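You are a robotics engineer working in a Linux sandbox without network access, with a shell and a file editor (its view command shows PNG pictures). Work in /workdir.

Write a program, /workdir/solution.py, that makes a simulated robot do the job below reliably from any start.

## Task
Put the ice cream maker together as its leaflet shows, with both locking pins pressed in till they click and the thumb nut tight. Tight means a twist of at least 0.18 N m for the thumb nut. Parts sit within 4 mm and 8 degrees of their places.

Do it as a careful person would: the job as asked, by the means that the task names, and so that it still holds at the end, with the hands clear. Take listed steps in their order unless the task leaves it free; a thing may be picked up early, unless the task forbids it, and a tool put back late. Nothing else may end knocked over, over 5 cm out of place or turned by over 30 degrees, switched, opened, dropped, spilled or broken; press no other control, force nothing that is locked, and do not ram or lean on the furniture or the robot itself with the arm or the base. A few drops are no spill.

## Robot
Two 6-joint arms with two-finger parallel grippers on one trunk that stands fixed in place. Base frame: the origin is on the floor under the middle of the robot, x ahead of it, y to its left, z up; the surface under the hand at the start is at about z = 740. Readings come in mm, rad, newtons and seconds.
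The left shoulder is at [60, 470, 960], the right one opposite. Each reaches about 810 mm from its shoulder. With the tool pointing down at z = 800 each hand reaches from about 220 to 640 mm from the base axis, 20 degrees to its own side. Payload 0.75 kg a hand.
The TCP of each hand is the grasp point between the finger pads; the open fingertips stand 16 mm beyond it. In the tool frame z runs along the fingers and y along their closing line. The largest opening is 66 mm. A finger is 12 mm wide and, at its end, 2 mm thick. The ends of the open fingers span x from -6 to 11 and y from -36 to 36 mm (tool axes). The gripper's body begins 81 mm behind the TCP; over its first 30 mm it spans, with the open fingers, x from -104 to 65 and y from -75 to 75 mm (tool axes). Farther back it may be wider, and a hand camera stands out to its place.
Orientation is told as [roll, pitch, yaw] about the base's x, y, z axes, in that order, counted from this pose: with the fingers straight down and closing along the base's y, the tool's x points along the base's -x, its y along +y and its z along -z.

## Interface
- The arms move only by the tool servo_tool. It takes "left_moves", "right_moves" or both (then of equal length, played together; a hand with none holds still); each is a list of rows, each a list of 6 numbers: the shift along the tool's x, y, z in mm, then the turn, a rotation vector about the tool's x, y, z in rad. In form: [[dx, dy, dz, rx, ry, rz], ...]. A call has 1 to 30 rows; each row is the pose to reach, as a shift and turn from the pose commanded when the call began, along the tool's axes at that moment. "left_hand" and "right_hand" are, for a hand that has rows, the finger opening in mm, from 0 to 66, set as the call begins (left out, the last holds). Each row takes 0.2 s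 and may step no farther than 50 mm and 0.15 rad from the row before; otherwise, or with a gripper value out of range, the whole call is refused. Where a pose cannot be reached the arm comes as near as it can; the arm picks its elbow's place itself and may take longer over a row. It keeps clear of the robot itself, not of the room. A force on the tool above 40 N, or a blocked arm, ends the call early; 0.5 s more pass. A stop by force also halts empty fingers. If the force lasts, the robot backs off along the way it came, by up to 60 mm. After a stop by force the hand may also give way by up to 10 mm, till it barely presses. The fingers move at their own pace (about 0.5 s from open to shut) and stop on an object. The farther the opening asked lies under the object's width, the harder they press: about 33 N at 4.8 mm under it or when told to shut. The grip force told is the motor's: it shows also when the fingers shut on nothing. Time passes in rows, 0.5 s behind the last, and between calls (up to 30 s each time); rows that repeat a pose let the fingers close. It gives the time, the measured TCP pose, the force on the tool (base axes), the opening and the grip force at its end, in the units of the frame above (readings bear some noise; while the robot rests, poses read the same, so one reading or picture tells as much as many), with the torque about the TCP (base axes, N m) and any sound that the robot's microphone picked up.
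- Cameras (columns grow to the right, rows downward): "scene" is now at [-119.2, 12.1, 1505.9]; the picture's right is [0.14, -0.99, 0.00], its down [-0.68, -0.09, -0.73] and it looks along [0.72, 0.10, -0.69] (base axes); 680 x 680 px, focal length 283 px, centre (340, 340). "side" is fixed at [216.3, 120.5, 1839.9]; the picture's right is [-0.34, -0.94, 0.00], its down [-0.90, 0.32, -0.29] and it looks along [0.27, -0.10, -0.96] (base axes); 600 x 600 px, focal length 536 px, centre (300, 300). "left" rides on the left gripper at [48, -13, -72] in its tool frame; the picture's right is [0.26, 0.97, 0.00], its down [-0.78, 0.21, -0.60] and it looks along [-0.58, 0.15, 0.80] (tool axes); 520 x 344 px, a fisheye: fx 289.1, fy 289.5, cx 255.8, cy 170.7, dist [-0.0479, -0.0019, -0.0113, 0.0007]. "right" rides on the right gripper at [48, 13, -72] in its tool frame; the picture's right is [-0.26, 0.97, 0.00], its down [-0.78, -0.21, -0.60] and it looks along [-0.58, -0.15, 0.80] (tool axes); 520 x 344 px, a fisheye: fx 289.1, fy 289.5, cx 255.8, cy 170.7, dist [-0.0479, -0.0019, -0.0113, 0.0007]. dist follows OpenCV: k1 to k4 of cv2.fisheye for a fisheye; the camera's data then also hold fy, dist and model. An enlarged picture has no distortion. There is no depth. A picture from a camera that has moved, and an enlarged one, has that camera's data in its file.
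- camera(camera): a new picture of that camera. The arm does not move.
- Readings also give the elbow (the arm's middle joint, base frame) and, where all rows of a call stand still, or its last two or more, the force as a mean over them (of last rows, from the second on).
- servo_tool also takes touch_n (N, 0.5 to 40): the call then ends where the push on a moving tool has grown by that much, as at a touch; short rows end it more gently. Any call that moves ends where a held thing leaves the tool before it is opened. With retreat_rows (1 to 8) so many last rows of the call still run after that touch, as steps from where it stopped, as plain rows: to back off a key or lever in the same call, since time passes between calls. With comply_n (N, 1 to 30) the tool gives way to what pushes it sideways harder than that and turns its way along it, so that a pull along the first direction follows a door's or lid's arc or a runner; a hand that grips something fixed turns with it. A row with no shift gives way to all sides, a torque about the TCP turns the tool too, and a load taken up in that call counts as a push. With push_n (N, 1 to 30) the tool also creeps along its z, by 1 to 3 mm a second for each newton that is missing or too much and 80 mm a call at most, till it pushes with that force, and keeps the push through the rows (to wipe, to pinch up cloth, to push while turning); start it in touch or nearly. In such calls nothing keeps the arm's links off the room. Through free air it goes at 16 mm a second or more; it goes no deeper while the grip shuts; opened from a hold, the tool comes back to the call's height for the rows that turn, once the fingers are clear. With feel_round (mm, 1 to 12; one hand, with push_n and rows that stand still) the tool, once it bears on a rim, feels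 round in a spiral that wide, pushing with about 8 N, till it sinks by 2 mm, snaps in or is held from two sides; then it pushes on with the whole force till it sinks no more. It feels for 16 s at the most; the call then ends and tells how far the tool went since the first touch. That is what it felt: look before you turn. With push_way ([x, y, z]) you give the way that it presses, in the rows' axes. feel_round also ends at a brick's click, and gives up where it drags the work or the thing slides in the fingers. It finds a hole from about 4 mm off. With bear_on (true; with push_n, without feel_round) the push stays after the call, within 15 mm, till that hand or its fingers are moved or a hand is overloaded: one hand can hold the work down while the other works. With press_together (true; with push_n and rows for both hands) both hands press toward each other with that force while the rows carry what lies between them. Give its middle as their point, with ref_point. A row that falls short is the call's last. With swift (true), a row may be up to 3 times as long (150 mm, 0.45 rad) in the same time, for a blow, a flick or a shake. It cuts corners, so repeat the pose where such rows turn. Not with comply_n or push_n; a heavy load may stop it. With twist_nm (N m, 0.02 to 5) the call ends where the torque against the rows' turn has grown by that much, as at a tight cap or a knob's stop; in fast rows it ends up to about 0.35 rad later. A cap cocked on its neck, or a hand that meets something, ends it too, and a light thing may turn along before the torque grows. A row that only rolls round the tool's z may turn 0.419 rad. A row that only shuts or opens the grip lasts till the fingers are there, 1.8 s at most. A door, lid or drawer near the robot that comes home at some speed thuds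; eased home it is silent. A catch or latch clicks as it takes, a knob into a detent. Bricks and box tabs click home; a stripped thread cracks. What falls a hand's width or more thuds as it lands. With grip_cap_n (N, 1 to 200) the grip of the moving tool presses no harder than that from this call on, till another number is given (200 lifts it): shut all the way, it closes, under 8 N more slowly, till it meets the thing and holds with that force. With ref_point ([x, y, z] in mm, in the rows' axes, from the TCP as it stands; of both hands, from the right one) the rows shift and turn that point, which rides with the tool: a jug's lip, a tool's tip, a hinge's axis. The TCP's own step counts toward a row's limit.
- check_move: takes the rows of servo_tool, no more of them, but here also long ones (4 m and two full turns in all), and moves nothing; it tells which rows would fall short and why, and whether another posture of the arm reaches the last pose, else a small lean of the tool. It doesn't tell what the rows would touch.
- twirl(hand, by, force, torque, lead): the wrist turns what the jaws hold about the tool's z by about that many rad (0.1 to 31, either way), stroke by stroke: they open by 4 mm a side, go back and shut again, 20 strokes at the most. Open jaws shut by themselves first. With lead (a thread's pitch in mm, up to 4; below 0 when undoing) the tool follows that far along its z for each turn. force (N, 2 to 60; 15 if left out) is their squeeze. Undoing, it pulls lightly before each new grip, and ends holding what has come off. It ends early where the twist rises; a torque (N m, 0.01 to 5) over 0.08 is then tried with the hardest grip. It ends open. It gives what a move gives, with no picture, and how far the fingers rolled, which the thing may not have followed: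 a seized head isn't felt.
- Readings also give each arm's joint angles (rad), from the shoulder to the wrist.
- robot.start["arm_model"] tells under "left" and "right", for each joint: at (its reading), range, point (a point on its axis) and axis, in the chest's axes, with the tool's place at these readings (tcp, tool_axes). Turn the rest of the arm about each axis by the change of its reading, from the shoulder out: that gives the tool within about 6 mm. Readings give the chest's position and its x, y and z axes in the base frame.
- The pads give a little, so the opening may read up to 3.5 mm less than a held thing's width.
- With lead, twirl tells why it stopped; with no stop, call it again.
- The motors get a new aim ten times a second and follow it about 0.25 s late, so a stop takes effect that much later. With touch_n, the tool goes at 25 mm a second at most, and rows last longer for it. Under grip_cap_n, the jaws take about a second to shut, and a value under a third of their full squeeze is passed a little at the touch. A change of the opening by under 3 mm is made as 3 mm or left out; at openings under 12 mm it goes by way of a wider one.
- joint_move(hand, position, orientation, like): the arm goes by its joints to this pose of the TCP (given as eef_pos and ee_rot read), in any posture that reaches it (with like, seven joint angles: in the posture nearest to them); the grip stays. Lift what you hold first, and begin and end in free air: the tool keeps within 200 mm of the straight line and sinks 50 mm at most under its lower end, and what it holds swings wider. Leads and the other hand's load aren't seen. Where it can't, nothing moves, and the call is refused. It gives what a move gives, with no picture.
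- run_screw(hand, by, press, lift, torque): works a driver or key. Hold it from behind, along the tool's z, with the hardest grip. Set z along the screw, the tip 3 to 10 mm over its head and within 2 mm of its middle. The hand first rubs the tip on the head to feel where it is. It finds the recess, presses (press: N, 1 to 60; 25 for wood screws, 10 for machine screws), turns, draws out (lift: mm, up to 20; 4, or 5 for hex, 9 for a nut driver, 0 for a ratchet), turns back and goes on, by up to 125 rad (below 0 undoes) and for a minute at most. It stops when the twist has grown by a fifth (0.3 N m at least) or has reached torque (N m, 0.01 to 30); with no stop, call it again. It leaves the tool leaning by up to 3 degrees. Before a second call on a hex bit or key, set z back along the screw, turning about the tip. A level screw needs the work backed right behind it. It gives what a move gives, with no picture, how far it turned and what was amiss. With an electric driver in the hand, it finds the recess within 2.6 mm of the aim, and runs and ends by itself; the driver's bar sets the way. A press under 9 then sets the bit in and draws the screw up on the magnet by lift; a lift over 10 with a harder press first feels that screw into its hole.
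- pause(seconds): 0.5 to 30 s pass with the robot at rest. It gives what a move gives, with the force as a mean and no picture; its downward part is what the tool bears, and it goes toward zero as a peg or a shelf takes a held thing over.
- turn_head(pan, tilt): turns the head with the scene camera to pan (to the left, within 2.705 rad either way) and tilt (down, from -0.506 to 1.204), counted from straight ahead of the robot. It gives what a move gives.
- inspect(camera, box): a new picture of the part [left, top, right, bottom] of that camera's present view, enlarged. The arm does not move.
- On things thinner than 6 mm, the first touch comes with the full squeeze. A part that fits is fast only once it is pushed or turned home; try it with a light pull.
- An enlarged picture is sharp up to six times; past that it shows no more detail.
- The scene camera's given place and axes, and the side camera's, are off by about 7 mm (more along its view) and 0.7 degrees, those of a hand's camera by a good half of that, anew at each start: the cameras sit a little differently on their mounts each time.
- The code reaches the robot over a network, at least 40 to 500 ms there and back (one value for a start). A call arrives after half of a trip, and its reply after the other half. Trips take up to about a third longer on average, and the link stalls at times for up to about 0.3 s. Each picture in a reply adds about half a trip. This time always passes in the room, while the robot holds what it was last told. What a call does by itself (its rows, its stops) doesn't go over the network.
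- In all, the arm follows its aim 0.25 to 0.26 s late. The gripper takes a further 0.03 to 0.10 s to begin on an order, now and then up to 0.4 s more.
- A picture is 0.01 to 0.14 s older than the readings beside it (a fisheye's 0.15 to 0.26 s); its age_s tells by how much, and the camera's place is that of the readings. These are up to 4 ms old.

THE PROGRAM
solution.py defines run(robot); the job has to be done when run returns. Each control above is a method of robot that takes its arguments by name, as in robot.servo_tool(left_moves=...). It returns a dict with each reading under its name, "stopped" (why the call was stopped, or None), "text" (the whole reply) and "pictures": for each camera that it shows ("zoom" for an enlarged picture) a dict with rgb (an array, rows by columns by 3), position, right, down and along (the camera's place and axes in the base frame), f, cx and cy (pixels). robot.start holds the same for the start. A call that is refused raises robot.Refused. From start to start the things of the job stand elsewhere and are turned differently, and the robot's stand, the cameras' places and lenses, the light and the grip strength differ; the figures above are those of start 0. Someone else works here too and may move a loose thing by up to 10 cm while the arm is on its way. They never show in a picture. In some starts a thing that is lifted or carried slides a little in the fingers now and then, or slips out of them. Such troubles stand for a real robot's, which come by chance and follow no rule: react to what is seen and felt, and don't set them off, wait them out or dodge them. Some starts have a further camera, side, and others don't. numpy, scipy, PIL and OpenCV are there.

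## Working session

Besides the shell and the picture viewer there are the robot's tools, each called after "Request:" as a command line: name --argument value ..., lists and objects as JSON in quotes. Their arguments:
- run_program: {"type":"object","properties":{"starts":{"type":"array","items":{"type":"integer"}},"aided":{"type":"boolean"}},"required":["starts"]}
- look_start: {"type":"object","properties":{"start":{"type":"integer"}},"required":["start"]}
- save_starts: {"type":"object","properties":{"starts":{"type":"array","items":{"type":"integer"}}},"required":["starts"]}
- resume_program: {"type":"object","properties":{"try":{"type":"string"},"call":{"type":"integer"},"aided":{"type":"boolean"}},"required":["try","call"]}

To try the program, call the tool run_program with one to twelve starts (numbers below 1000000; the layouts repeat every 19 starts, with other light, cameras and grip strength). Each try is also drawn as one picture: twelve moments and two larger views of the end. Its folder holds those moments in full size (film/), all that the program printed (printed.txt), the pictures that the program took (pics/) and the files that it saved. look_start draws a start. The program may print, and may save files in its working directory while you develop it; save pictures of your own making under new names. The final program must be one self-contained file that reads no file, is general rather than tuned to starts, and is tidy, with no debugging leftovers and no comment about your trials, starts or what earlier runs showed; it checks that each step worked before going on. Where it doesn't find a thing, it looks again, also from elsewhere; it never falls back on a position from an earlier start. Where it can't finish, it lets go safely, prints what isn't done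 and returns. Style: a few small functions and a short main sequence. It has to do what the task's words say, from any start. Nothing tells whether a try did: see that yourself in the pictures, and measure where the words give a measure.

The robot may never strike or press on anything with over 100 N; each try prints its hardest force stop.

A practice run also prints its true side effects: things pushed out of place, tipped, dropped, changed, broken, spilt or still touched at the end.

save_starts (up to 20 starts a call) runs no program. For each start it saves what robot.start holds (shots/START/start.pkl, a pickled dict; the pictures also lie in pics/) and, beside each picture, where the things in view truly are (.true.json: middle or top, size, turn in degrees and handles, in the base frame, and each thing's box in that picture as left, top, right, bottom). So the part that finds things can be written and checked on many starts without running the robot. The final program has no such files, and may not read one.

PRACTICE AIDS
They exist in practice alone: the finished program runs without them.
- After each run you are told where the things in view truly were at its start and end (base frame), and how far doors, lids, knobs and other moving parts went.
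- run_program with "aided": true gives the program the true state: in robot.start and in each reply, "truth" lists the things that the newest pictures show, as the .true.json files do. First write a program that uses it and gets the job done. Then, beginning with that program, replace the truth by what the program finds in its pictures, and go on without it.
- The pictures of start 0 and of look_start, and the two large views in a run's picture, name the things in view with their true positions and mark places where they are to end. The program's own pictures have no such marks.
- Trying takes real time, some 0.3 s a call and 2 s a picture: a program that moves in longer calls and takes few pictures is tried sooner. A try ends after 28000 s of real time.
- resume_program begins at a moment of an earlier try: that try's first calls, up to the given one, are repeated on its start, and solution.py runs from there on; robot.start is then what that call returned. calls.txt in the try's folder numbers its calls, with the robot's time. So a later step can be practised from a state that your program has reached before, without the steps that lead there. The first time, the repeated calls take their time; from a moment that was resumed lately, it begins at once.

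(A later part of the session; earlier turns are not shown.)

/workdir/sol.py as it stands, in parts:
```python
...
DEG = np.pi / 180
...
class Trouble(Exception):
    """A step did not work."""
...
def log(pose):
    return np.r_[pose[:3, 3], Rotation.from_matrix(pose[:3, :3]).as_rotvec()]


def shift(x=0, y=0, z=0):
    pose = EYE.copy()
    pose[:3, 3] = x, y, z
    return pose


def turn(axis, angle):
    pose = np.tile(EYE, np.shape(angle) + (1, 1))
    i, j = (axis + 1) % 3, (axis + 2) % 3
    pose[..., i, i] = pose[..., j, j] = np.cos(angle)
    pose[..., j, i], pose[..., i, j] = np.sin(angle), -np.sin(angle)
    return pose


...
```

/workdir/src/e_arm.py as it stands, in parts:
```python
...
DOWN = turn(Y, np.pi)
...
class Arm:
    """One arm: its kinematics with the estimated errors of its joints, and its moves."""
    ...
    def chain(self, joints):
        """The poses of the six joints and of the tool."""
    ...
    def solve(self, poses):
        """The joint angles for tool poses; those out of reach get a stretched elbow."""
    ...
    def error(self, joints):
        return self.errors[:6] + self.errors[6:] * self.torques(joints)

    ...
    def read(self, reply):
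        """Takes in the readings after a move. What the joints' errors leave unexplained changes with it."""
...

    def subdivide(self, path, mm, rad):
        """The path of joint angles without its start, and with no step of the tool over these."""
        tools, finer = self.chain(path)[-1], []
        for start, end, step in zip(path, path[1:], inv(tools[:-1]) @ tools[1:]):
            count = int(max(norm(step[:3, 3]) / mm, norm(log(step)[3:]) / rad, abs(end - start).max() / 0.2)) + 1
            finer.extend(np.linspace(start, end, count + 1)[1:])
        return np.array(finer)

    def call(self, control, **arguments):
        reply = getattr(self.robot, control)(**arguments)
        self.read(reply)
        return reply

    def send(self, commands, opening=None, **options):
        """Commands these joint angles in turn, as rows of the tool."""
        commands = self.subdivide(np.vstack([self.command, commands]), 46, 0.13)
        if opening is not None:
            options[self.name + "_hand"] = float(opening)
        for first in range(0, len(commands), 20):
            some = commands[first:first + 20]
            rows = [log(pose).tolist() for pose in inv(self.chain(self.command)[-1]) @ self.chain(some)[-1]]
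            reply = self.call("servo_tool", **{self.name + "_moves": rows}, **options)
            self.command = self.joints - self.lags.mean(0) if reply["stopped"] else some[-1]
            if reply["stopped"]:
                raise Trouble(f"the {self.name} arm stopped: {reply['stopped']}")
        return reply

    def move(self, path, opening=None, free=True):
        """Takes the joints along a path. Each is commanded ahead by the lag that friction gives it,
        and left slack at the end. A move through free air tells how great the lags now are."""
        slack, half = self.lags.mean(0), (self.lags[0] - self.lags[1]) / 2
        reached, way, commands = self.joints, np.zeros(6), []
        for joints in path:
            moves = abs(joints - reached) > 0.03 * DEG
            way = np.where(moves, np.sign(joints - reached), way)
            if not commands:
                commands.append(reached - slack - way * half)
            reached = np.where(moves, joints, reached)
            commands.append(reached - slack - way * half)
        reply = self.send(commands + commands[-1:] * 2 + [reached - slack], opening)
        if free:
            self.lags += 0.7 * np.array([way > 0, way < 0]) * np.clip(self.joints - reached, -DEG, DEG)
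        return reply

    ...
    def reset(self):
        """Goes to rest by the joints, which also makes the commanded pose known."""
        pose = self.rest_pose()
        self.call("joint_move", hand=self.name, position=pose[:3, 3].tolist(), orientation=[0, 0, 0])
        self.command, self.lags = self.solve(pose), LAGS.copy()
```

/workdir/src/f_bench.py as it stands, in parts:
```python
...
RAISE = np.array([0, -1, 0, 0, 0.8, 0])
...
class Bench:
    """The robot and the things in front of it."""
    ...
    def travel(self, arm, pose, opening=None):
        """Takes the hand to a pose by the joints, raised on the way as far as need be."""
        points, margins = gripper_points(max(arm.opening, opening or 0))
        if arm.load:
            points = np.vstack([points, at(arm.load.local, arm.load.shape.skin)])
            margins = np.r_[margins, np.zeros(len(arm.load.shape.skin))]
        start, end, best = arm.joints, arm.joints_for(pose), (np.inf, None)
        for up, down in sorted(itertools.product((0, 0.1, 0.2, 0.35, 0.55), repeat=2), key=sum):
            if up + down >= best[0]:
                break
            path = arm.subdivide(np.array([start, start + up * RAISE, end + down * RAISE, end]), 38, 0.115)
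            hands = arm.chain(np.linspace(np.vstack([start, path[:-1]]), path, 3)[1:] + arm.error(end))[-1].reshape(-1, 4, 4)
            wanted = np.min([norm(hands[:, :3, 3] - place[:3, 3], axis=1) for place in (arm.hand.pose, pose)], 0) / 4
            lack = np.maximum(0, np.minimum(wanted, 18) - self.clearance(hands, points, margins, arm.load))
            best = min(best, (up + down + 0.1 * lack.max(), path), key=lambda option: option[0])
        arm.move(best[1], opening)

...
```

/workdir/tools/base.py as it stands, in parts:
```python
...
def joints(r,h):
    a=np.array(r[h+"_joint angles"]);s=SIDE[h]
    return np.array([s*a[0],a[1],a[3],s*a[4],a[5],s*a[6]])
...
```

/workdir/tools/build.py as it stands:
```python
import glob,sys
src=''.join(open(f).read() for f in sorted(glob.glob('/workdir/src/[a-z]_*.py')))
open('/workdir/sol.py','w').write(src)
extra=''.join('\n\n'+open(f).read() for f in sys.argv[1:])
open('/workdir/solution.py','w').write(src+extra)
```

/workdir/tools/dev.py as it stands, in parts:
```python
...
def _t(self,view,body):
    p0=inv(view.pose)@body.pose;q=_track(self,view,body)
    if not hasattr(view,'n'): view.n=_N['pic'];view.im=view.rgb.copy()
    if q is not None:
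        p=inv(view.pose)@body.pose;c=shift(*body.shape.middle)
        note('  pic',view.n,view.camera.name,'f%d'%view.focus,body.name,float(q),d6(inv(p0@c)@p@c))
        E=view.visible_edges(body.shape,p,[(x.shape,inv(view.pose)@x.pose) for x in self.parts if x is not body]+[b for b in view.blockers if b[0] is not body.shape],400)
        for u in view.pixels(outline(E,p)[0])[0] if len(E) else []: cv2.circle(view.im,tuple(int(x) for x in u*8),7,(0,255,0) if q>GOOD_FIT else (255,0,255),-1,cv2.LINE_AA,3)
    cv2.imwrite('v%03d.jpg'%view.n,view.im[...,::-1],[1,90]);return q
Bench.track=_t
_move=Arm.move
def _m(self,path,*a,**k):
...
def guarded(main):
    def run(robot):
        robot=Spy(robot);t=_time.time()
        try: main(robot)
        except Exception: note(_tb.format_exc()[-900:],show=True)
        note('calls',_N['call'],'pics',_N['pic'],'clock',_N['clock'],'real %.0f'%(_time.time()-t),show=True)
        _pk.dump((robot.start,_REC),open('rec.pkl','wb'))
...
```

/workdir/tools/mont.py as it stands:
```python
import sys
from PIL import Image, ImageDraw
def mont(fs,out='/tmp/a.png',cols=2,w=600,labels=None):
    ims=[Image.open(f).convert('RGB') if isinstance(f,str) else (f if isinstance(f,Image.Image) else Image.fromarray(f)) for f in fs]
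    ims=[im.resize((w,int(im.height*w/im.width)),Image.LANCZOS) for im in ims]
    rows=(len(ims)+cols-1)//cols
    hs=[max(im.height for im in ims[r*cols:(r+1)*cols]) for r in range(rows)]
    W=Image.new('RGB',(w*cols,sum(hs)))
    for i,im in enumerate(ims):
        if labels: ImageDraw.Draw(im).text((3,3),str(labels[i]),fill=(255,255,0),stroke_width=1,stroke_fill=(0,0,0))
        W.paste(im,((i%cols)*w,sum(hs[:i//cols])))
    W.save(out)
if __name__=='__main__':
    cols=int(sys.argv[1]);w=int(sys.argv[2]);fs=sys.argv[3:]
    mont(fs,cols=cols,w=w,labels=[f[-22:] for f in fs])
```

Request:
run_program --starts '[0,22]' --aided true

```text
start 0: the program ran to its end; ended at 98 s after 29 calls; force stops 0; side effects: none; picture: runs/007_start0/film.png
truly, at the start (base frame, mm): ice cream tub middle [461.0, 93.0, 818.0], turned -11.0 degrees; ice pack middle [542.0, 445.0, 808.0], turned 0.0 degrees; ice pack middle [629.0, 429.0, 802.0], turned -45.0 degrees; ice pack middle [541.0, 325.0, 808.0], turned 0.0 degrees; ice pack middle [541.0, 265.0, 808.0], turned 0.0 degrees; cream can middle [413.0, -277.0, 803.0], turned 59.0 degrees; dasher middle [560.0, -255.0, 831.0], turned -89.0 degrees; cream can lid middle [492.0, -122.0, 757.0], turned 22.0 degrees; cross bar middle [345.0, 423.0, 764.0], turned 114.0 degrees; hand crank middle [496.0, -248.0, 775.0], turned -96.0 degrees; locking pin middle [466.0, 381.0, 757.0], turned 26.0 degrees; locking pin middle [494.0, 451.0, 756.0], turned 90.0 degrees; thumb nut middle [451.0, 286.0, 754.0], turned 180.0 degrees; cream can tray middle [494.0, -196.0, 753.0], turned -89.0 degrees; ice pack tray middle [457.0, 356.0, 755.0], turned -90.0 degrees
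truly, at the end (base frame, mm): ice cream tub middle [405.0, 125.0, 818.0], turned -10.0 degrees; ice pack middle [542.0, 445.0, 808.0], turned 0.0 degrees; ice pack middle [629.0, 429.0, 802.0], turned -45.0 degrees; ice pack middle [541.0, 325.0, 808.0], turned 0.0 degrees; ice pack middle [541.0, 265.0, 808.0], turned 0.0 degrees; cream can middle [413.0, -277.0, 803.0], turned 59.0 degrees; dasher middle [560.0, -255.0, 831.0], turned -89.0 degrees; cream can lid middle [492.0, -122.0, 757.0], turned 22.0 degrees; cross bar middle [345.0, 423.0, 764.0], turned 114.0 degrees; hand crank middle [496.0, -248.0, 775.0], turned -96.0 degrees; locking pin middle [466.0, 381.0, 757.0], turned 26.0 degrees; locking pin middle [494.0, 451.0, 756.0], turned 90.0 degrees; thumb nut middle [451.0, 286.0, 754.0], turned 180.0 degrees; ice pack tray middle [457.0, 356.0, 755.0], turned -90.0 degrees; cream can tray middle [494.0, -196.0, 753.0], turned -89.0 degrees; ice cream maker leaflet middle [801.0, 71.0, 873.0], turned -75.0 degrees
Traceback (most recent call last):
  File "solution.py", line 1189, in run
    try: main(robot)
         ~~~~^^^^^^^
  File "solution.py", line 1199, in run
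    draw_near(b,tub);checkpoint('near',b)
    ~~~~~~~~~^^^^^^^
  File "solution.py", line 1095, in draw_near
    take(bench, arm, tub, grasp)
    ~~~~^^^^^^^^^^^^^^^^^^^^^^^^
  File "solution.py", line 998, in take
    raise Trouble(f"the {part.name} is not where it was")
<run_path>.Trouble: the tub is not where it was

calls 29 pics 12 clock 98.00 real 134

start 22: the program ran to its end; ended at 221 s after 98 calls; force stops 1, the hardest at 40 N; side effects: ic pack1 is still touched; picture: runs/007_start22/film.png
truly, at the start (base frame, mm): ice cream tub middle [500.0, 34.0, 818.0], turned 11.0 degrees; ice pack middle [431.0, 318.0, 808.0], turned -105.0 degrees; ice pack middle [496.0, 390.0, 808.0], turned 99.0 degrees; ice pack middle [555.0, 275.0, 808.0], turned 0.0 degrees; ice pack middle [555.0, 215.0, 808.0], turned 0.0 degrees; cream can middle [482.0, -202.0, 803.0], turned 2.0 degrees; dasher middle [646.0, -259.0, 825.0], turned -128.0 degrees; cream can lid middle [385.0, -168.0, 757.0], turned -93.0 degrees; cross bar middle [333.0, 396.0, 760.0], turned -72.0 degrees; hand crank middle [402.0, -316.0, 775.0], turned 70.0 degrees; locking pin middle [475.0, 322.0, 757.0], turned -123.0 degrees; locking pin middle [608.0, 367.0, 753.0], turned -14.0 degrees; thumb nut middle [438.0, 262.0, 754.0], turned 91.0 degrees; cream can tray middle [441.0, -237.0, 753.0], turned -93.0 degrees; ice pack tray middle [470.0, 305.0, 755.0], turned -90.0 degrees
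truly, at the end (base frame, mm): ice cream tub middle [322.0, 4.0, 818.0], turned 10.0 degrees; ice pack middle [350.0, 43.0, 887.0], turned 145.0 degrees; ice pack middle [496.0, 390.0, 808.0], turned 99.0 degrees; ice pack middle [555.0, 275.0, 808.0], turned 0.0 degrees; ice pack middle [555.0, 215.0, 808.0], turned 0.0 degrees; cream can middle [325.0, -2.0, 832.0], turned 35.0 degrees; dasher middle [646.0, -259.0, 825.0], turned -128.0 degrees; cream can lid middle [385.0, -168.0, 757.0], turned -93.0 degrees; cross bar middle [333.0, 396.0, 760.0], turned -72.0 degrees; hand crank middle [402.0, -316.0, 775.0], turned 70.0 degrees; locking pin middle [477.0, 321.0, 757.0], turned -123.0 degrees; locking pin middle [608.0, 367.0, 753.0], turned -14.0 degrees; thumb nut middle [438.0, 262.0, 754.0], turned 91.0 degrees; ice pack tray middle [470.0, 305.0, 755.0], turned -90.0 degrees; cream can tray middle [441.0, -237.0, 753.0], turned -93.0 degrees
 return self.follow(line(self.hand.pose, pose, step), opening, free)
           ~~~~~~~~~~~^^^^^^^^^^^^^^^^^^^^^^^^^^^^^^^^^^^^^^^^^^^^^^^^^
  File "solution.py", line 666, in follow
    return self.move([self.joints_for(pose) for pose in poses], opening, free)
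           ~~~~~~~~~^^^^^^^^^^^^^^^^^^^^^^^^^^^^^^^^^^^^^^^^^^^^^^^^^^^^^^^^^^
  File "solution.py", line 1152, in _m
    r=_move(self,path,*a,**k);T=self.chain(path[-1])[-1];H=self.chain(self.joints)[-1]
  File "solution.py", line 655, in move
    reply = self.send(commands + commands[-1:] * 2 + [reached - slack], opening)
  File "solution.py", line 640, in send
    raise Trouble(f"the {self.name} arm stopped: {reply['stopped']}")
<run_path>.Trouble: the left arm stopped: stopped in row 8 (left hand): the force on the tool passed its limit at 40 N (the readings are from after the stop); the commanded pose is now the measured one

calls 98 pics 40 clock 220.60 real 317
```

```bash
cd /workdir && cat runs/007_start22/log.txt | cut -c1-220 | grep -v "pic [0-9] \|pic 10 " | head -150
```

```text
[3 4] detect tub 1 0.61 [508.  29. 815.] tilt 0 0.4s
[4 4] detect tray 1 0.25 [479. 300. 755.] tilt 0 3.9s
[6 16] move left 15 [ 442.   93. 1002.] err [ 0.97 -1.16 -4.29] dq [-0.02  0.64 -0.28 -0.01 -0.01 -0.05] F [1.7, -1.3, 0.9] w 66.00
[8 21] move left 12 [ 381.  310. 1043.] err [-0.62  0.4  -1.04] dq [ 0.01  0.12  0.07 -0.03  0.18 -0.17] F [4.9, -3.8, 2.9] w 66.00
[11 29] move left 27 [ 445.  348. 1041.] err [-0.62  0.78 -0.79] dq [ 0.12 -0.12  0.32 -0.06 -0.14  0.08] F [3.1, -0.6, 1.6] w 66.00
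[13 34] move left 14 [ 498.  334. 1036.] err [ 0.   -0.48 -0.1 ] dq [-0.06 -0.    0.03  0.01 -0.07  0.02] F [2.1, -1.1, 1.7] w 66.00
[15 38] move left 11 [ 298.  560. 1082.] err [-2.41  0.15  1.4 ] dq [ 0.28 -0.86  0.46 -0.08 -0.31  0.45] F [2.6, 1.2, 2.9] w 66.00
[15 38] detect cross bar 4 1.84 [335. 398. 759.] tilt 8 1.4s
[15 38] detect ice pack 4 3.58 [433. 320. 809.] tilt 0 1.8s
[15 38] detect ice pack 4 3.54 [498. 392. 810.] tilt 0 1.7s
[15 38] detect ice pack 4 2.82 [557. 277. 810.] tilt 0 1.5s
[15 38] detect ice pack 4 2.29 [557. 218. 809.] tilt 0 1.5s
[15 38] detect thumb nut 4 2.50 [441. 263. 754.] tilt 8 1.2s
[15 38] detect locking pin 4 2.82 [612. 370. 753.] tilt 96 1.3s
[15 38] detect locking pin 4 2.01 [478. 324. 755.] tilt 82 1.4s
[16 38] detect tray 1 0.59 [ 444. -235.  754.] tilt 0 0.9s
[18 58] move right 17 [426. -44. 992.] err [-1.97 -0.45 -5.21] dq [ 0.15 -0.01  0.9  -0.08 -0.41  0.17] F [-7.7, -7.6, -4.3] w 66.00
[20 64] move right 13 [ 356. -267. 1041.] err [ 0.73  0.3  -2.4 ] dq [ 0.03  0.62 -0.28 -0.12  0.33 -0.03] F [-0.3, -0.1, -2.7] w 66.00
[23 72] move right 28 [ 416. -278. 1042.] err [-1.5  -1.49 -1.06] dq [-0.03 -0.22  0.37 -0.24  0.06  0.01] F [-5.8, -0.6, -5.6] w 66.00
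[25 76] move right 14 [ 476. -273. 1035.] err [ 2.3   0.8  -0.91] dq [ 0.09  0.33 -0.33 -0.24 -0.28 -0.16] F [4.1, 1.9, 2.6] w 66.00
[26 76]   pic 11 right f339 tub 0.85 [ 1.25 -1.93 -2.62 -0.03 -0.22 -0.14]
[26 76]   pic 11 right f339 tray 0.96 [-0.51 -2.09  1.82 -0.05 -0.03  0.  ]
[27 81] move right 12 [ 300. -561. 1085.] err [0.23 0.87 4.98] dq [ 0.2  -0.44 -0.55 -0.    0.24  0.36] F [-0.4, 1.8, 0.2] w 66.00
[27 81] detect can 4 2.85 [ 477. -206.  804.] tilt 0 1.7s
[27 81]   pic 11 right f339 can 0.90 [ 0.2  -0.39  0.28  0.11 -0.03 -0.02]
[27 81] detect lid 4 2.96 [ 379. -172.  757.] tilt 0 1.4s
[27 81]   pic 11 right f339 lid 0.87 [ 0.15  0.06 -0.1  -0.01 -0.   -0.15]
[27 81] detect crank 4 3.13 [ 394. -320.  774.] tilt 0 1.4s
[27 81]   pic 11 right f339 crank 0.96 [ 0.06 -0.32 -0.34 -0.01 -0.07  0.25]
[27 81] detect dasher 4 1.64 [ 639. -265.  825.] tilt 0 1.5s
[27 81]   pic 11 right f339 dasher 0.75 [ 0.07  0.84  0.42 -0.14  0.04  0.1 ]
[27 81] CHECKPOINT stock call 27
[27 81] plan left tub cost 0.78 w 46.20 64.20 pitch 16 q [-1.04  0.77  0.98  0.27  1.31  1.85] [-1.41  0.61  1.26  0.29  1.29  1.46] 0.3s
[27 81] plan right tub cost 0.67 w 46.20 64.20 pitch 16 q [ 1.04  0.76  0.99 -0.22  1.21 -2.23] [ 1.39  0.41  1.6  -0.3   1.05 -1.8 ] 0.2s
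[29 97] move right 28 [379.  11. 937.] err [ 1.85  3.7  -2.12] dq [-0.06  0.84 -1.06  0.25 -0.14 -0.25] F [6.2, 9.8, 2.8] w 66.00
[30 97]   pic 12 right f463 tub 0.80 [-1.87  0.79 -1.84 -0.13  0.32 -0.25]
[30 97]   pic 12 right f463 tray 0.92 [-1.9   1.3   0.89  0.12  0.11  0.12]
[31 100] move right 3 [386.   5. 912.] err [ 1.62 -2.94 -1.59] dq [-0.35 -0.18  0.58  0.21 -0.2  -0.58] F [-6.9, -10.9, -1.5] w 66.00
[32 102] move right 3 [392.   8. 890.] err [ 0.6  -1.78 -1.16] dq [-0.12 -0.06  0.31 -0.07 -0.02  0.19] F [1.5, 3.0, 1.4] w 66.00
[33 102]   pic 13 right f455 tub 0.68 [ 0.16  0.51 -0.28  0.03 -0.04  0.09]
[33 102]   pic 13 right f455 tray 0.61 [-0.16  0.12  0.19  0.02  0.06 -0.03]
[34 104] move right 1 [392.   8. 889.] err [ 0.54 -1.2  -1.98] dq [-0.12  0.13  0.09  0.06  0.04 -0.2 ] F [-5.4, -7.0, -1.3] w 66.00
[35 104]   pic 14 right f456 tub 0.68 [-0.11 -0.37 -0.39 -0.04 -0.01 -0.01]
[35 104]   pic 14 right f456 tray 0.63 [-0.09 -0.14 -0.17 -0.03  0.01  0.  ]
[36 106] move right 1 [391.   9. 889.] err [-0.62 -0.23 -1.68] dq [ 0.05  0.19 -0.07 -0.    0.18  0.25] F [-6.3, -12.5, -2.3] w 66.00
[37 108] grip right 0 47.90 33.40 [7.3, 13.7, 6.9]
[39 115] move right 25 [205. -22. 886.] err [10.27 -2.6  -3.  ] dq [-0.97  0.38  0.12 -0.96 -0.28  1.15] F [7.7, 1.2, 0.5] w 48.00
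[40 116] grip right 64.20 64.00 0.00 [1.5, 3.9, -2.4]
[41 118] move right 5 [180. -25. 930.] err [-1.61 -2.94 -4.2 ] dq [0.08 0.14 0.52 0.17 0.13 0.18] F [-0.3, -5.1, -4.3] w 64.00
[43 118]   pic 16 right f462 tub 0.73 [ 0.67 -0.19 -0.56  0.18 -0.19  0.1 ]
[43 118]   pic 16 scene f1657 tub 0.68 [-0.16 -2.02  0.12 -0.11  0.06 -0.02]
[43 118] glance [0.73] [] tub [312.2  -7.5 739.9   0.   -0.1   9.3]
[45 128] move right 28 [ 299. -560. 1084.] err [-1.3   1.02  4.66] dq [ 0.01 -0.62 -0.34  0.12  0.37  0.13] F [4.4, -0.8, 2.9] w 64.00
[45 128] CHECKPOINT near call 45
[45 128] plan right can cost 0.55 w 2.40 18.40 pitch 0 q [ 0.56  0.48  1.59  0.    1.07 -1.67] [ 1.07  0.59  1.39 -0.    1.17 -1.71] 5.4s
[47 140] move right 22 [ 447. -225.  908.] err [1.44 1.8  2.57] dq [ 0.1  -0.01 -0.49 -0.03  0.12  0.05] F [1.6, 2.3, 2.9] w 18.10
[48 140]   pic 17 right f658 can 0.99 [-0.96  1.18  0.21 -0.12  0.06 -0.24]
[48 140]   pic 17 right f658 tray 0.90 [ 0.14 -0.85 -0.03 -0.15  0.01 -0.03]
[49 142] move right 3 [ 447. -226.  883.] err [1.87 0.44 3.27] dq [-0.03 -0.17 -0.39 -0.14  0.18 -0.3 ] F [3.0, 2.1, 2.9] w 18.10
[50 145] move right 4 [ 445. -228.  857.] err [-0.79 -1.43  0.94] dq [-0.02 -0.41  0.51 -0.21 -0.26  0.32] F [-9.5, -8.0, -1.4] w 18.10
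[51 145]   pic 18 right f391 can 1.00 [-0.39  0.2   0.11 -0.09  0.03 -0.16]
[51 145]   pic 18 right f391 tub 1.00 [ 0.   -0.24 -0.57 -0.05 -0.04  0.04]
[51 145]   pic 18 right f391 tray 0.89 [-0.14 -0.61  0.3   0.08  0.08 -0.05]
[52 147] move right 1 [ 445. -226.  854.] err [-0.31 -0.33 -1.77] dq [ 0.05  0.08  0.25 -0.17 -0.35  0.26] F [-7.4, -4.5, 0.0] w 18.10
[53 147]   pic 19 right f384 can 1.00 [-0.08  0.28 -0.18 -0.04 -0.01 -0.06]
[53 147]   pic 19 right f384 tub 1.00 [-0.06 -0.11 -0.21 -0.02 -0.02  0.02]
[53 147]   pic 19 right f384 tray 0.91 [-0.06 -0.14  0.12  0.01  0.02 -0.02]
[54 149] move right 1 [ 447. -224.  857.] err [1.56 1.72 0.85] dq [ 0.01  0.11 -0.36  0.2  -0.08 -0.26] F [4.0, 3.1, 2.5] w 18.10
[55 151] grip right 0 2.20 33.30 [0.8, 0.8, 2.6]
[56 153] move right 4 [ 443. -227.  883.] err [ -4.31  -3.16 -13.46] dq [-0.03  1.15  0.82 -0.05 -0.18 -0.17] F [-2.5, -2.3, -7.3] w 2.20
[57 157] move right 13 [300. -40. 984.] err [ 2.59 -2.38 -6.88] dq [-0.29  0.37  0.68 -0.25 -0.42 -0.49] F [-4.4, -10.8, -6.1] w 2.20
[59 157]   pic 21 right f575 tub 0.80 [-0.66  0.49 -1.11  0.05  0.14 -0.21]
[59 157]   pic 21 right f575 can 0.90 [ 0.87  1.67 -3.31  3.   -2.54  0.24]
[59 157]   pic 21 scene f1643 tub 0.68 [-0.22  0.01  0.16  0.02 -0.   -0.03]
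[59 157]   pic 21 scene f1643 can 0.28 [ 0. -0.  0.  0.  0. -0.]
[59 157] glance [0.8 0.9] [('can', [3.5, -11.2, 131.2, -1.9, -5.6, -134.3])] tub [311.9  -7.9 739.8   0.   -0.1   9.2]
[59 157]    inhand [  -7.38  -27.5  -113.76    4.61   -0.3    75.04]
[60 161] move right 6 [294. -42. 928.] err [ -2.56  -2.61 -13.55] dq [ 0.17  1.21  0.52 -0.17  0.17  0.35] F [0.7, -0.3, -5.7] w 2.20
[62 161]   pic 23 right f538 tub 0.71 [ 0.29  0.27 -0.28 -0.    0.14  0.02]
[62 161]   pic 23 right f538 can 0.76 [-0.22  0.46  0.13  0.28  0.17 -0.2 ]
[62 161]   pic 23 scene f1657 tub 0.70 [-0.27 -0.04  0.12  0.01 -0.   -0.11]
[62 161]   pic 23 scene f1657 can 0.34 [ 0. -0. -0. -0.  0. -0.]
[62 161] glance [0.71 0.76] [('can', [-4.6, -5.4, 76.3, -1.6, -1.4, -135.2])] tub [311.7  -7.9 739.8   0.   -0.1   9.1]
[62 161]    inhand [  -8.18  -27.69 -113.63    4.74    0.04   74.9 ]
[63 165] move right 4 [297. -39. 898.] err [0.45 0.45 0.31] dq [-0.02  0.11 -0.26 -0.01  0.17 -0.01] F [2.2, 2.8, 0.0] w 2.20
[65 165]   pic 25 right f600 tub 0.61 [ 0.03 -0.04 -0.5   0.05  0.14  0.04]
[65 165]   pic 25 right f600 can 0.99 [ 0.3   0.3  -0.6   0.42 -0.4   0.02]
[65 165]   pic 25 scene f1643 tub 0.71 [-0.09  0.03  0.06  0.01  0.   -0.06]
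[65 165]   pic 25 scene f1643 can 0.36 [-0.  0.  0.  0. -0.  0.]
[65 165] glance [0.71 0.99] [('can', [0.4, -1.1, 46.4, -0.2, -0.7, -134.9])] tub [311.7  -7.9 739.8   0.1  -0.    9. ]
[65 165]    inhand [  -8.72  -26.79 -114.17    5.37   -0.02   74.95]
[66 168] move right 3 [297. -40. 890.] err [ 0.56 -0.67  8.51] dq [-0.08 -0.87 -0.23 -0.09  0.76  0.3 ] F [2.5, 1.3, 12.4] w 2.20
[68 168]   pic 27 right f631 tub 0.57 [ 0.27  0.35 -0.28  0.09  0.09  0.04]
[68 168]   pic 27 right f631 can 0.91 [ 0.09 -0.38 -0.3  -0.03  0.02  0.28]
[68 168]   pic 27 scene f1643 tub 0.73 [-0.02  0.    0.04  0.    0.   -0.09]
[68 168]   pic 27 scene f1643 can 0.37 [ 0. -0.  0.  0.  0. -0.]
[68 168] glance [0.73 0.91] [('can', [0.3, -1.2, 38.7, 0.4, 0.0, -134.9])] tub [311.8  -7.7 739.8   0.1  -0.    9. ]
[68 168]    inhand [  -8.33  -26.79 -114.48    5.34   -0.04   75.28]
[69 172] move right 4 [300. -36. 884.] err [ 2.66  3.01 22.36] dq [-0.15 -2.17 -0.68  0.11  0.91  0.13] F [-2.9, -7.7, 20.7] w 1.90
[71 172]   pic 29 right f688 tub 0.24 [-0.  0.  0.  0.  0. -0.]
[71 172]   pic 29 right f688 can 0.84 [-0.39 -0.58  0.77 -0.36  0.32  0.19]
[71 172]   pic 29 scene f1657 tub 0.26 [-0.  0. -0. -0.  0.  0.]
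[71 172]   pic 29 scene f1657 can 0.17 [-0.  0.  0. -0. -0.  0.]
[71 172] glance [0.26 0.84] [('can', [4.9, 6.2, 33.8, 2.2, 2.0, -135.0])] tub [311.8  -7.7 739.8   0.1  -0.    9. ]
[71 172]    inhand [  -7.56  -27.77 -113.83    4.83   -0.     75.48]
[72 174] grip right 10.40 10.90 0.20 [2.0, 1.9, 5.5]
[73 177] move right 5 [300. -41. 919.] err [-0.67 -0.06 -4.08] dq [ 0.    0.16  0.56  0.21 -0.7  -0.04] F [2.2, 4.7, -1.9] w 10.90
[75 177]   pic 31 right f547 tub 0.29 [-0.  0. -0.  0.  0.  0.]
[75 177]   pic 31 right f547 can 0.67 [-0.2   7.37  0.99 -4.32  1.24 -0.05]
[75 177]   pic 31 scene f1657 tub 0.32 [ 0. -0.  0. -0.  0.  0.]
[75 177]   pic 31 scene f1657 can 0.70 [-1.08  1.06  0.85 -0.44  0.44 11.77]
[75 177] glance [0.32 0.7 ] [('can', [9.1, 5.6, 35.8, 2.5, 7.8, -123.1])] tub [311.8  -7.6 739.8   0.1  -0.    9. ]
[77 186] move right 26 [ 298. -560. 1084.] err [-2.67  0.1   5.34] dq [-0.23 -1.06 -0.08  0.06  0.16 -0.31] F [-2.2, 2.0, -4.3] w 10.90
[77 186] CHECKPOINT can call 77
[77 186] plan left ice pack cost 2.08 w 46 62 pitch 0 q [-0.4   0.31  1.81  0.    1.01 -0.13] [-0.99  0.67  1.2   0.    1.28  1.2 ] 1.4s
[78 190] move left 11 [436. 311. 918.] err [ 3.41 -1.88 -0.77] dq [-0.18  0.69 -0.85  0.25  0.11 -0.43] F [-0.4, 0.4, -0.7] w 61.90
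[79 190]   pic 32 left f814 ice pack 0.99 [ 1.36 -0.1   0.07  0.04  0.05  0.02]
[79 190]   pic 32 left f814 tray 0.84 [-0.48 -0.91  0.39 -0.05 -0.04 -0.05]
[80 193] move left 3 [435. 312. 897.] err [ 2.   -1.4   5.08] dq [-0.02 -0.43 -0.44 -0.12  0.21 -0.16] F [4.9, -2.3, 3.5] w 61.90
[81 196] move left 4 [435. 312. 870.] err [ 1.88 -1.55  2.02] dq [-0.07 -0.29 -0.   -0.08 -0.53  0.08] F [1.3, 0.0, 1.9] w 61.90
[82 196]   pic 33 left f687 ice pack 0.94 [0.45 0.16 0.66 0.04 0.04 0.02]
[82 196]   pic 33 left f687 tray 0.86 [-0.04 -0.18  0.58 -0.04 -0.16  0.02]
[83 198] move left 1 [432. 313. 867.] err [-1.14  0.21 -1.19] dq [-0.03  0.18 -0.01 -0.02  0.26  0.12] F [1.9, -1.1, 1.9] w 61.90
[84 198]   pic 34 left f683 ice pack 0.99 [-0.17  0.42 -0.    0.05  0.02  0.01]
[84 198]   pic 34 left f683 tray 0.80 [ 0.1  -0.08  0.16 -0.02 -0.05  0.01]
[85 200] move left 1 [432. 313. 866.] err [-1.26  0.02 -1.49] dq [-0.06  0.11  0.17 -0.01 -0.01  0.09] F [4.2, -1.5, 0.5] w 61.90
[86 202] grip left 0 45.10 32.40 [2.1, -0.2, 1.9]
[87 204] move left 4 [426. 315. 896.] err [ -5.88   2.31 -10.44] dq [-0.06  0.8   1.06  0.09 -0.19 -0.14] F [0.0, 0.0, -3.9] w 45.10
[89 210] move left 20 [ 341.   37. 1004.] err [-1.66  1.08 -2.17] dq [-0.08 -0.47  1.23 -0.02 -0.62 -0.18] F [-4.1, 7.5, -2.5] w 45.10
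[91 210]   pic 36 left f527 tub 0.34 [-0. -0.  0.  0. -0.  0.]
[91 210]   pic 36 left f527 ice pack 0.96 [ 0.06 -0.18 -5.98 -0.86 -0.14 -0.3 ]
[91 210]   pic 36 scene f1657 tub 0.28 [ 0. -0.  0. -0. -0.  0.]
[91 210]   pic 36 scene f1657 ice pack 0.98 [-1.7   2.65  0.13  0.33  0.14  0.07]
[91 210] glance [0.34 0.98] [('ice pack', [36.1, 41.0, 137.9, -0.0, -0.5, 134.9])] tub [312.3  -7.7 739.7   0.1  -0.    8.9]
[91 210]    inhand [  -2.09    0.34 -126.62   -0.5     0.35  -90.11]
[92 214] move left 6 [343.  40. 951.] err [-0.73  2.59 -7.4 ] dq [ 0.02  0.52  0.54  0.2   0.12 -0.02] F [-7.0, 9.6, -5.8] w 45.10
[94 214]   pic 38 left f530 tub 0.24 [ 0.  0.  0. -0.  0. -0.]
[94 214]   pic 38 left f530 ice pack 0.94 [-0.    0.12  0.11  0.13  0.04 -0.09]
[94 214]   pic 38 scene f1657 tub 0.28 [-0. -0. -0.  0.  0.  0.]
[94 214]   pic 38 scene f1657 ice pack 0.97 [-0.39  0.96  0.16  0.    0.01 -0.04]
[94 214] glance [0.28 0.97] [('ice pack', [37.1, 47.0, 85.3, 1.1, -1.0, 134.9])] tub [312.5  -7.7 739.7   0.1  -0.    8.9]
[94 214]    inhand [  -1.77    0.41 -126.61   -0.38    0.28  -90.24]
[95 217] move left 2 [345.  38. 950.] err [0.31 1.16 8.4 ] dq [ 0.12 -0.73 -0.35 -0.06  0.69  0.12] F [2.7, -4.5, 12.3] w 45.10
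[97 217]   pic 40 left f575 tub 0.30 [ 0. -0. -0.  0. -0. -0.]
[97 217]   pic 40 left f575 ice pack 0.95 [ 0.39  0.02  0.19  0.08 -0.34 -0.01]
[97 217]   pic 40 scene f1643 tub 0.25 [ 0. -0.  0. -0. -0.  0.]
[97 217]   pic 40 scene f1643 ice pack 0.96 [ 0.11  0.01  0.03 -0.04  0.01 -0.02]
[97 217] glance [0.3  0.96] [('ice pack', [38.9, 42.6, 84.0, 0.1, 0.4, 135.0])] tub [312.5  -7.7 739.7   0.1  -0.    8.9]
[97 217]    inhand [  -1.7    -0.36 -126.42   -0.6    -0.04  -90.26]
[98 221] TEXT servo_tool ["left joints allow a turn about the tool's z of: [1.745, -4.189]", 'stops so far: 1, the hardest at 40 N', 'stopped in row 8 (left hand): the force on the tool passed its limit at 40 N (the read
```

```bash
cd /workdir && tail -22 runs/007_start0/log.txt | cut -c1-220 | head -9; grep detect runs/007_start0/log.txt
```

```text
[26 83] CHECKPOINT stock call 26
[26 83] plan left tub cost 0.38 w 46.20 64.20 pitch 0 q [-0.86  0.48  1.45 -0.    1.21 -0.67] [-1.26  0.48  1.45 -0.    1.21 -1.07] 0.3s
[26 83] plan right tub cost 102.42 w 46.20 64.20 pitch 0 q [ 1.09  1.18  0.2  -0.    1.77 -1.86] [ 1.29  0.61  1.22 -0.    1.31 -1.66] 0.2s
[28 98] move left 15 [367. 111. 943.] err [-0.85 -0.95 -0.  ] dq [-0.06  0.14 -0.22 -0.23  0.23 -0.08] F [3.1, -3.4, 1.8] w 66.10
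[29 98]   pic 12 left f486 tub 0.25 [-0. -0. -0.  0. -0.  0.]
[29 98]   pic 12 left f486 tray 0.36 [-0. -0.  0.  0. -0. -0.]
[29 98]   pic 12 left f486 tray 0.79 [ 0.98 -0.31  1.48 -0.08 -0.21 -0.01]
[29 98] Traceback (most recent call last):
  File "solution.py", line 1189, in run
[3 5] detect tub 1 0.60 [464.  83. 826.] tilt 0 0.5s
[4 5] detect tray 1 0.28 [460. 352. 750.] tilt 0 3.8s
[14 37] detect cross bar 4 2.97 [346. 422. 764.] tilt 10 1.4s
[14 37] detect ice pack 4 2.91 [547. 446. 806.] tilt 0 1.7s
[14 37] detect ice pack 4 2.85 [632. 430. 803.] tilt 0 1.5s
[14 37] detect ice pack 4 3.02 [544. 325. 810.] tilt 0 1.6s
[14 37] detect ice pack 4 2.37 [543. 265. 809.] tilt 0 1.6s
[14 37] detect thumb nut 4 2.33 [454. 285. 754.] tilt 4 1.2s
[14 37] detect locking pin 4 3.05 [468. 380. 756.] tilt 86 1.4s
[14 37] detect locking pin 4 2.53 [497. 452. 753.] tilt 82 1.4s
[15 37] detect tray 1 0.38 [ 495. -196.  755.] tilt 0 3.7s
[26 83] detect can 4 2.02 [ 415. -279.  804.] tilt 0 1.8s
[26 83] detect lid 4 3.11 [ 495. -122.  757.] tilt 0 1.4s
[26 83] detect crank 4 2.96 [ 500. -249.  775.] tilt 0 1.4s
[26 83] detect dasher 4 1.95 [ 563. -254.  834.] tilt 0 1.7s
```

```bash
cd /workdir && cat > e2.py <<'E'
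@guarded
def run(robot):
    b=Bench(robot);D=[]
    for a in b.arms: a.reset()
    a=b.arms[1]
    q0=a.solve(shift(330,-60,1000)@turn(Z,0.6)@turn(Y,-0.15)@DOWN)
    def S(tag,cmds):
        r=a.send(cmds);D.append((tag,np.array(cmds),a.joints.copy(),r['right_joint angles'],r['right_ft_force'],r['right_ft_torque'],r['clock']))
    S('go',[q0]*3)
    band=np.array([.4,2,1,.5,.9,.55])*DEG
    x=0
    for d,n in((1,10),(-1,14),(1,10)):
        for k in range(n):
            x+=d*.15;S('ramp',[q0+x*band]*2)
    for n in(1,2,4,8,16):
        for d in(-1,1):
            q=a.command;S('speed%d'%n,list(np.linspace(q,q0+d*np.array([1.5,2,2,1.5,1.5,1.5])*DEG,n+1)[1:]))
            S('stay',[a.command]*2)
    for amp,n in((1,8),(.7,8),(.7,14),(1.2,14)):
        for d in(-1,1):
            S('away',[q0+d*2*band]*2)
            S('dither%.1f_%d'%(amp,n),[q0+band*amp*(1-k/n)*(-1)**k for k in range(n+1)])
    _pk.dump((q0,D),open('d.pkl','wb'))
E
python3 tools/build.py tools/dev.py e2.py; python3 tools/mont.py 4 450 runs/007_start22/v0{20,24,26,27}.jpg runs/007_start22/v0{13,18,35,37}.jpg 2>&1 | tail -1; ls runs/007_start22/*.jpg | tr '\n' ' ' | sed 's/runs.007_start22.//g'
```

```text
FileNotFoundError: [Errno 2] No such file or directory: 'runs/007_start22/v020.jpg'
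v001.jpg v002.jpg v003.jpg v004.jpg v005.jpg v006.jpg v007.jpg v008.jpg v009.jpg v010.jpg v011.jpg v012.jpg v013.jpg v014.jpg v016.jpg v017.jpg v018.jpg v019.jpg v021.jpg v023.jpg v025.jpg v027.jpg v029.jpg v031.jpg v032.jpg v033.jpg v034.jpg v036.jpg v038.jpg v040.jpg 
```

Request:
run_program --starts '[0,22]'

```text
start 0: the program ran to its end; ended at 5 s after 3 calls; force stops 0; side effects: none; picture: runs/008_start0/film.png
truly, at the start (base frame, mm): ice cream tub middle [461.0, 93.0, 818.0], turned -11.0 degrees; ice pack middle [542.0, 445.0, 808.0], turned 0.0 degrees; ice pack middle [629.0, 429.0, 802.0], turned -45.0 degrees; ice pack middle [541.0, 325.0, 808.0], turned 0.0 degrees; ice pack middle [541.0, 265.0, 808.0], turned 0.0 degrees; cream can middle [413.0, -277.0, 803.0], turned 59.0 degrees; dasher middle [560.0, -255.0, 831.0], turned -89.0 degrees; cream can lid middle [492.0, -122.0, 757.0], turned 22.0 degrees; cross bar middle [345.0, 423.0, 764.0], turned 114.0 degrees; hand crank middle [496.0, -248.0, 775.0], turned -96.0 degrees; locking pin middle [466.0, 381.0, 757.0], turned 26.0 degrees; locking pin middle [494.0, 451.0, 756.0], turned 90.0 degrees; thumb nut middle [451.0, 286.0, 754.0], turned 180.0 degrees; cream can tray middle [494.0, -196.0, 753.0], turned -89.0 degrees; ice pack tray middle [457.0, 356.0, 755.0], turned -90.0 degrees
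truly, at the end (base frame, mm): ice cream tub middle [461.0, 93.0, 818.0], turned -11.0 degrees; ice pack middle [542.0, 445.0, 808.0], turned 0.0 degrees; ice pack middle [629.0, 429.0, 802.0], turned -45.0 degrees; ice pack middle [541.0, 325.0, 808.0], turned 0.0 degrees; ice pack middle [541.0, 265.0, 808.0], turned 0.0 degrees; cream can middle [413.0, -277.0, 803.0], turned 59.0 degrees; dasher middle [560.0, -255.0, 831.0], turned -89.0 degrees; cream can lid middle [492.0, -122.0, 757.0], turned 22.0 degrees; cross bar middle [345.0, 423.0, 764.0], turned 114.0 degrees; hand crank middle [496.0, -248.0, 775.0], turned -96.0 degrees; locking pin middle [466.0, 381.0, 757.0], turned 26.0 degrees; locking pin middle [494.0, 451.0, 756.0], turned 90.0 degrees; thumb nut middle [451.0, 286.0, 754.0], turned 180.0 degrees; ice pack tray middle [457.0, 356.0, 755.0], turned -90.0 degrees
ine 1189, in run
    try: main(robot)
         ~~~~^^^^^^^
  File "solution.py", line 1204, in run
    S('go',[q0]*3)
    ~^^^^^^^^^^^^^
  File "solution.py", line 1203, in S
    r=a.send(cmds);D.append((tag,np.array(cmds),a.joints.copy(),r['right_joint angles'],r['right_ft_force'],r['right_ft_torque'],r['clock']))
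  File "solution.py", line 637, in send
    reply = self.call("servo_tool", **{self.name + "_moves": rows}, **options)
  File "solution.py", line 625, in call
    reply = getattr(self.robot, control)(**arguments)
  File "solution.py", line 1131, in f
    r=getattr(s.r,k)(**kw);_N['call']+=1;_N['clock']=r.get('clock',_N['clock'])
           ~~~~~~~~~~~~^^
Refused: row 8 steps farther than a row can; nothing moved

calls 2 pics 0 clock 4.60 real 4

start 22: the program ran to its end; ended at 5 s after 3 calls; force stops 0; side effects: none; picture: runs/008_start22/film.png
truly, at the start (base frame, mm): ice cream tub middle [500.0, 34.0, 818.0], turned 11.0 degrees; ice pack middle [431.0, 318.0, 808.0], turned -105.0 degrees; ice pack middle [496.0, 390.0, 808.0], turned 99.0 degrees; ice pack middle [555.0, 275.0, 808.0], turned 0.0 degrees; ice pack middle [555.0, 215.0, 808.0], turned 0.0 degrees; cream can middle [482.0, -202.0, 803.0], turned 2.0 degrees; dasher middle [646.0, -259.0, 825.0], turned -128.0 degrees; cream can lid middle [385.0, -168.0, 757.0], turned -93.0 degrees; cross bar middle [333.0, 396.0, 760.0], turned -72.0 degrees; hand crank middle [402.0, -316.0, 775.0], turned 70.0 degrees; locking pin middle [475.0, 322.0, 757.0], turned -123.0 degrees; locking pin middle [608.0, 367.0, 753.0], turned -14.0 degrees; thumb nut middle [438.0, 262.0, 754.0], turned 91.0 degrees; cream can tray middle [441.0, -237.0, 753.0], turned -93.0 degrees; ice pack tray middle [470.0, 305.0, 755.0], turned -90.0 degrees
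truly, at the end (base frame, mm): ice cream tub middle [500.0, 34.0, 818.0], turned 11.0 degrees; ice pack middle [431.0, 318.0, 808.0], turned -105.0 degrees; ice pack middle [496.0, 390.0, 808.0], turned 99.0 degrees; ice pack middle [555.0, 275.0, 808.0], turned 0.0 degrees; ice pack middle [555.0, 215.0, 808.0], turned 0.0 degrees; cream can middle [482.0, -202.0, 803.0], turned 2.0 degrees; dasher middle [646.0, -259.0, 825.0], turned -128.0 degrees; cream can lid middle [385.0, -168.0, 757.0], turned -93.0 degrees; cross bar middle [333.0, 396.0, 760.0], turned -72.0 degrees; hand crank middle [402.0, -316.0, 775.0], turned 70.0 degrees; locking pin middle [475.0, 322.0, 757.0], turned -123.0 degrees; locking pin middle [608.0, 367.0, 753.0], turned -14.0 degrees; thumb nut middle [438.0, 262.0, 754.0], turned 91.0 degrees
ine 1189, in run
    try: main(robot)
         ~~~~^^^^^^^
  File "solution.py", line 1204, in run
    S('go',[q0]*3)
    ~^^^^^^^^^^^^^
  File "solution.py", line 1203, in S
    r=a.send(cmds);D.append((tag,np.array(cmds),a.joints.copy(),r['right_joint angles'],r['right_ft_force'],r['right_ft_torque'],r['clock']))
  File "solution.py", line 637, in send
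    reply = self.call("servo_tool", **{self.name + "_moves": rows}, **options)
  File "solution.py", line 625, in call
    reply = getattr(self.robot, control)(**arguments)
  File "solution.py", line 1131, in f
    r=getattr(s.r,k)(**kw);_N['call']+=1;_N['clock']=r.get('clock',_N['clock'])
           ~~~~~~~~~~~~^^
Refused: row 8 steps farther than a row can; nothing moved

calls 2 pics 0 clock 4.50 real 4
```

```bash
cd /workdir && python3 - <<'E'
p='src/e_arm.py';s=open(p).read()
a=s.index("    def subdivide");b=s.index("    def call(")
s=s[:a]+'''    def subdivide(self, path, mm, rad):
        """The path of joint angles, filled in so that no step of the tool is over these."""
        tools, finer = self.chain(path)[-1], [path[0]]
        for start, end, step in zip(path, path[1:], inv(tools[:-1]) @ tools[1:]):
            count = int(max(norm(step[:3, 3]) / mm, norm(log(step)[3:]) / rad, abs(end - start).max() / 0.2)) + 1
            finer.extend(np.linspace(start, end, count + 1)[1:])
        return path if len(finer) == len(path) else self.subdivide(np.array(finer), 1.1 * mm, 1.1 * rad)

'''+s[b:]
a=s.index("    def send");b=s.index("    def move(")
s=s[:a]+'''    def send(self, commands, opening=None, **options):
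        """Commands these joint angles in turn, as rows of the tool."""
        commands = self.subdivide(np.vstack([self.command, commands]), 40, 0.12)[1:]
        if opening is not None:
            options[self.name + "_hand"] = float(opening)
        while len(commands):
            rows = np.array([log(pose) for pose in inv(self.chain(self.command)[-1]) @ self.chain(commands[:30])[-1]])
            count = 1 + np.argmax(np.r_[norm(np.diff(rows[:, 3:], axis=0), axis=1), 1] > 0.149)
            reply = self.call("servo_tool", **{self.name + "_moves": rows[:count].tolist()}, **options)
            self.command, commands = self.joints if reply["stopped"] else commands[count - 1], commands[count:]
            if reply["stopped"]:
                raise Trouble(f"the {self.name} arm stopped: {reply['stopped']}")
        return reply

'''+s[b:]
open(p,'w').write(s)
p='src/f_bench.py';s=open(p).read()
s=s.replace("end + down * RAISE, end]), 38, 0.115)","end + down * RAISE, end]), 36, 0.11)")
s=s.replace("hands = arm.chain(np.linspace(np.vstack([start, path[:-1]]), path, 3)[1:] + arm.error(end))","hands = arm.chain(np.array([(path[:-1] + path[1:]) / 2, path[1:]]) + arm.error(end))")
s=s.replace("best = min(best, (up + down + 0.1 * lack.max(), path)","best = min(best, (up + down + 0.1 * lack.max(), path[1:])")
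open(p,'w').write(s)
p='tools/dev.py';s=open(p).read()
s=s.replace("    if not hasattr(view,'n'): view.n=_N['pic'];view.im=view.rgb.copy()\n","")
s=s.replace("_move=Arm.move","_look=Bench.look\ndef _l(self,*a,**k):\n    v=_look(self,*a,**k);v.n=_N['pic'];v.im=v.rgb.copy();return v\nBench.look=_l\n_move=Arm.move")
s=s.replace("_tb.format_exc()[-900:]","_tb.format_exc()[-500:]")
open(p,'w').write(s)
E
python3 tools/build.py tools/dev.py e2.py
```

```text
(no output)
```

Request:
run_program --starts '[22]' --aided true

```text
start 22: the program ran to its end; ended at 112 s after 73 calls; force stops 0; side effects: none; picture: runs/009_start22/film.png
truly, at the start (base frame, mm): ice cream tub middle [500.0, 34.0, 818.0], turned 11.0 degrees; ice pack middle [431.0, 318.0, 808.0], turned -105.0 degrees; ice pack middle [496.0, 390.0, 808.0], turned 99.0 degrees; ice pack middle [555.0, 275.0, 808.0], turned 0.0 degrees; ice pack middle [555.0, 215.0, 808.0], turned 0.0 degrees; cream can middle [482.0, -202.0, 803.0], turned 2.0 degrees; dasher middle [646.0, -259.0, 825.0], turned -128.0 degrees; cream can lid middle [385.0, -168.0, 757.0], turned -93.0 degrees; cross bar middle [333.0, 396.0, 760.0], turned -72.0 degrees; hand crank middle [402.0, -316.0, 775.0], turned 70.0 degrees; locking pin middle [475.0, 322.0, 757.0], turned -123.0 degrees; locking pin middle [608.0, 367.0, 753.0], turned -14.0 degrees; thumb nut middle [438.0, 262.0, 754.0], turned 91.0 degrees; cream can tray middle [441.0, -237.0, 753.0], turned -93.0 degrees; ice pack tray middle [470.0, 305.0, 755.0], turned -90.0 degrees
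truly, at the end (base frame, mm): ice cream tub middle [500.0, 34.0, 818.0], turned 11.0 degrees; ice pack middle [431.0, 318.0, 808.0], turned -105.0 degrees; ice pack middle [496.0, 390.0, 808.0], turned 99.0 degrees; ice pack middle [555.0, 275.0, 808.0], turned 0.0 degrees; ice pack middle [555.0, 215.0, 808.0], turned 0.0 degrees; cream can middle [482.0, -202.0, 803.0], turned 2.0 degrees; dasher middle [646.0, -259.0, 825.0], turned -128.0 degrees; cream can lid middle [385.0, -168.0, 757.0], turned -93.0 degrees; cross bar middle [333.0, 396.0, 760.0], turned -72.0 degrees; hand crank middle [402.0, -316.0, 775.0], turned 70.0 degrees; locking pin middle [475.0, 322.0, 757.0], turned -123.0 degrees; locking pin middle [608.0, 367.0, 753.0], turned -14.0 degrees; thumb nut middle [438.0, 262.0, 754.0], turned 91.0 degrees; cream can tray middle [441.0, -237.0, 753.0], turned -93.0 degrees
calls 73 pics 0 clock 111.80 real 97
```

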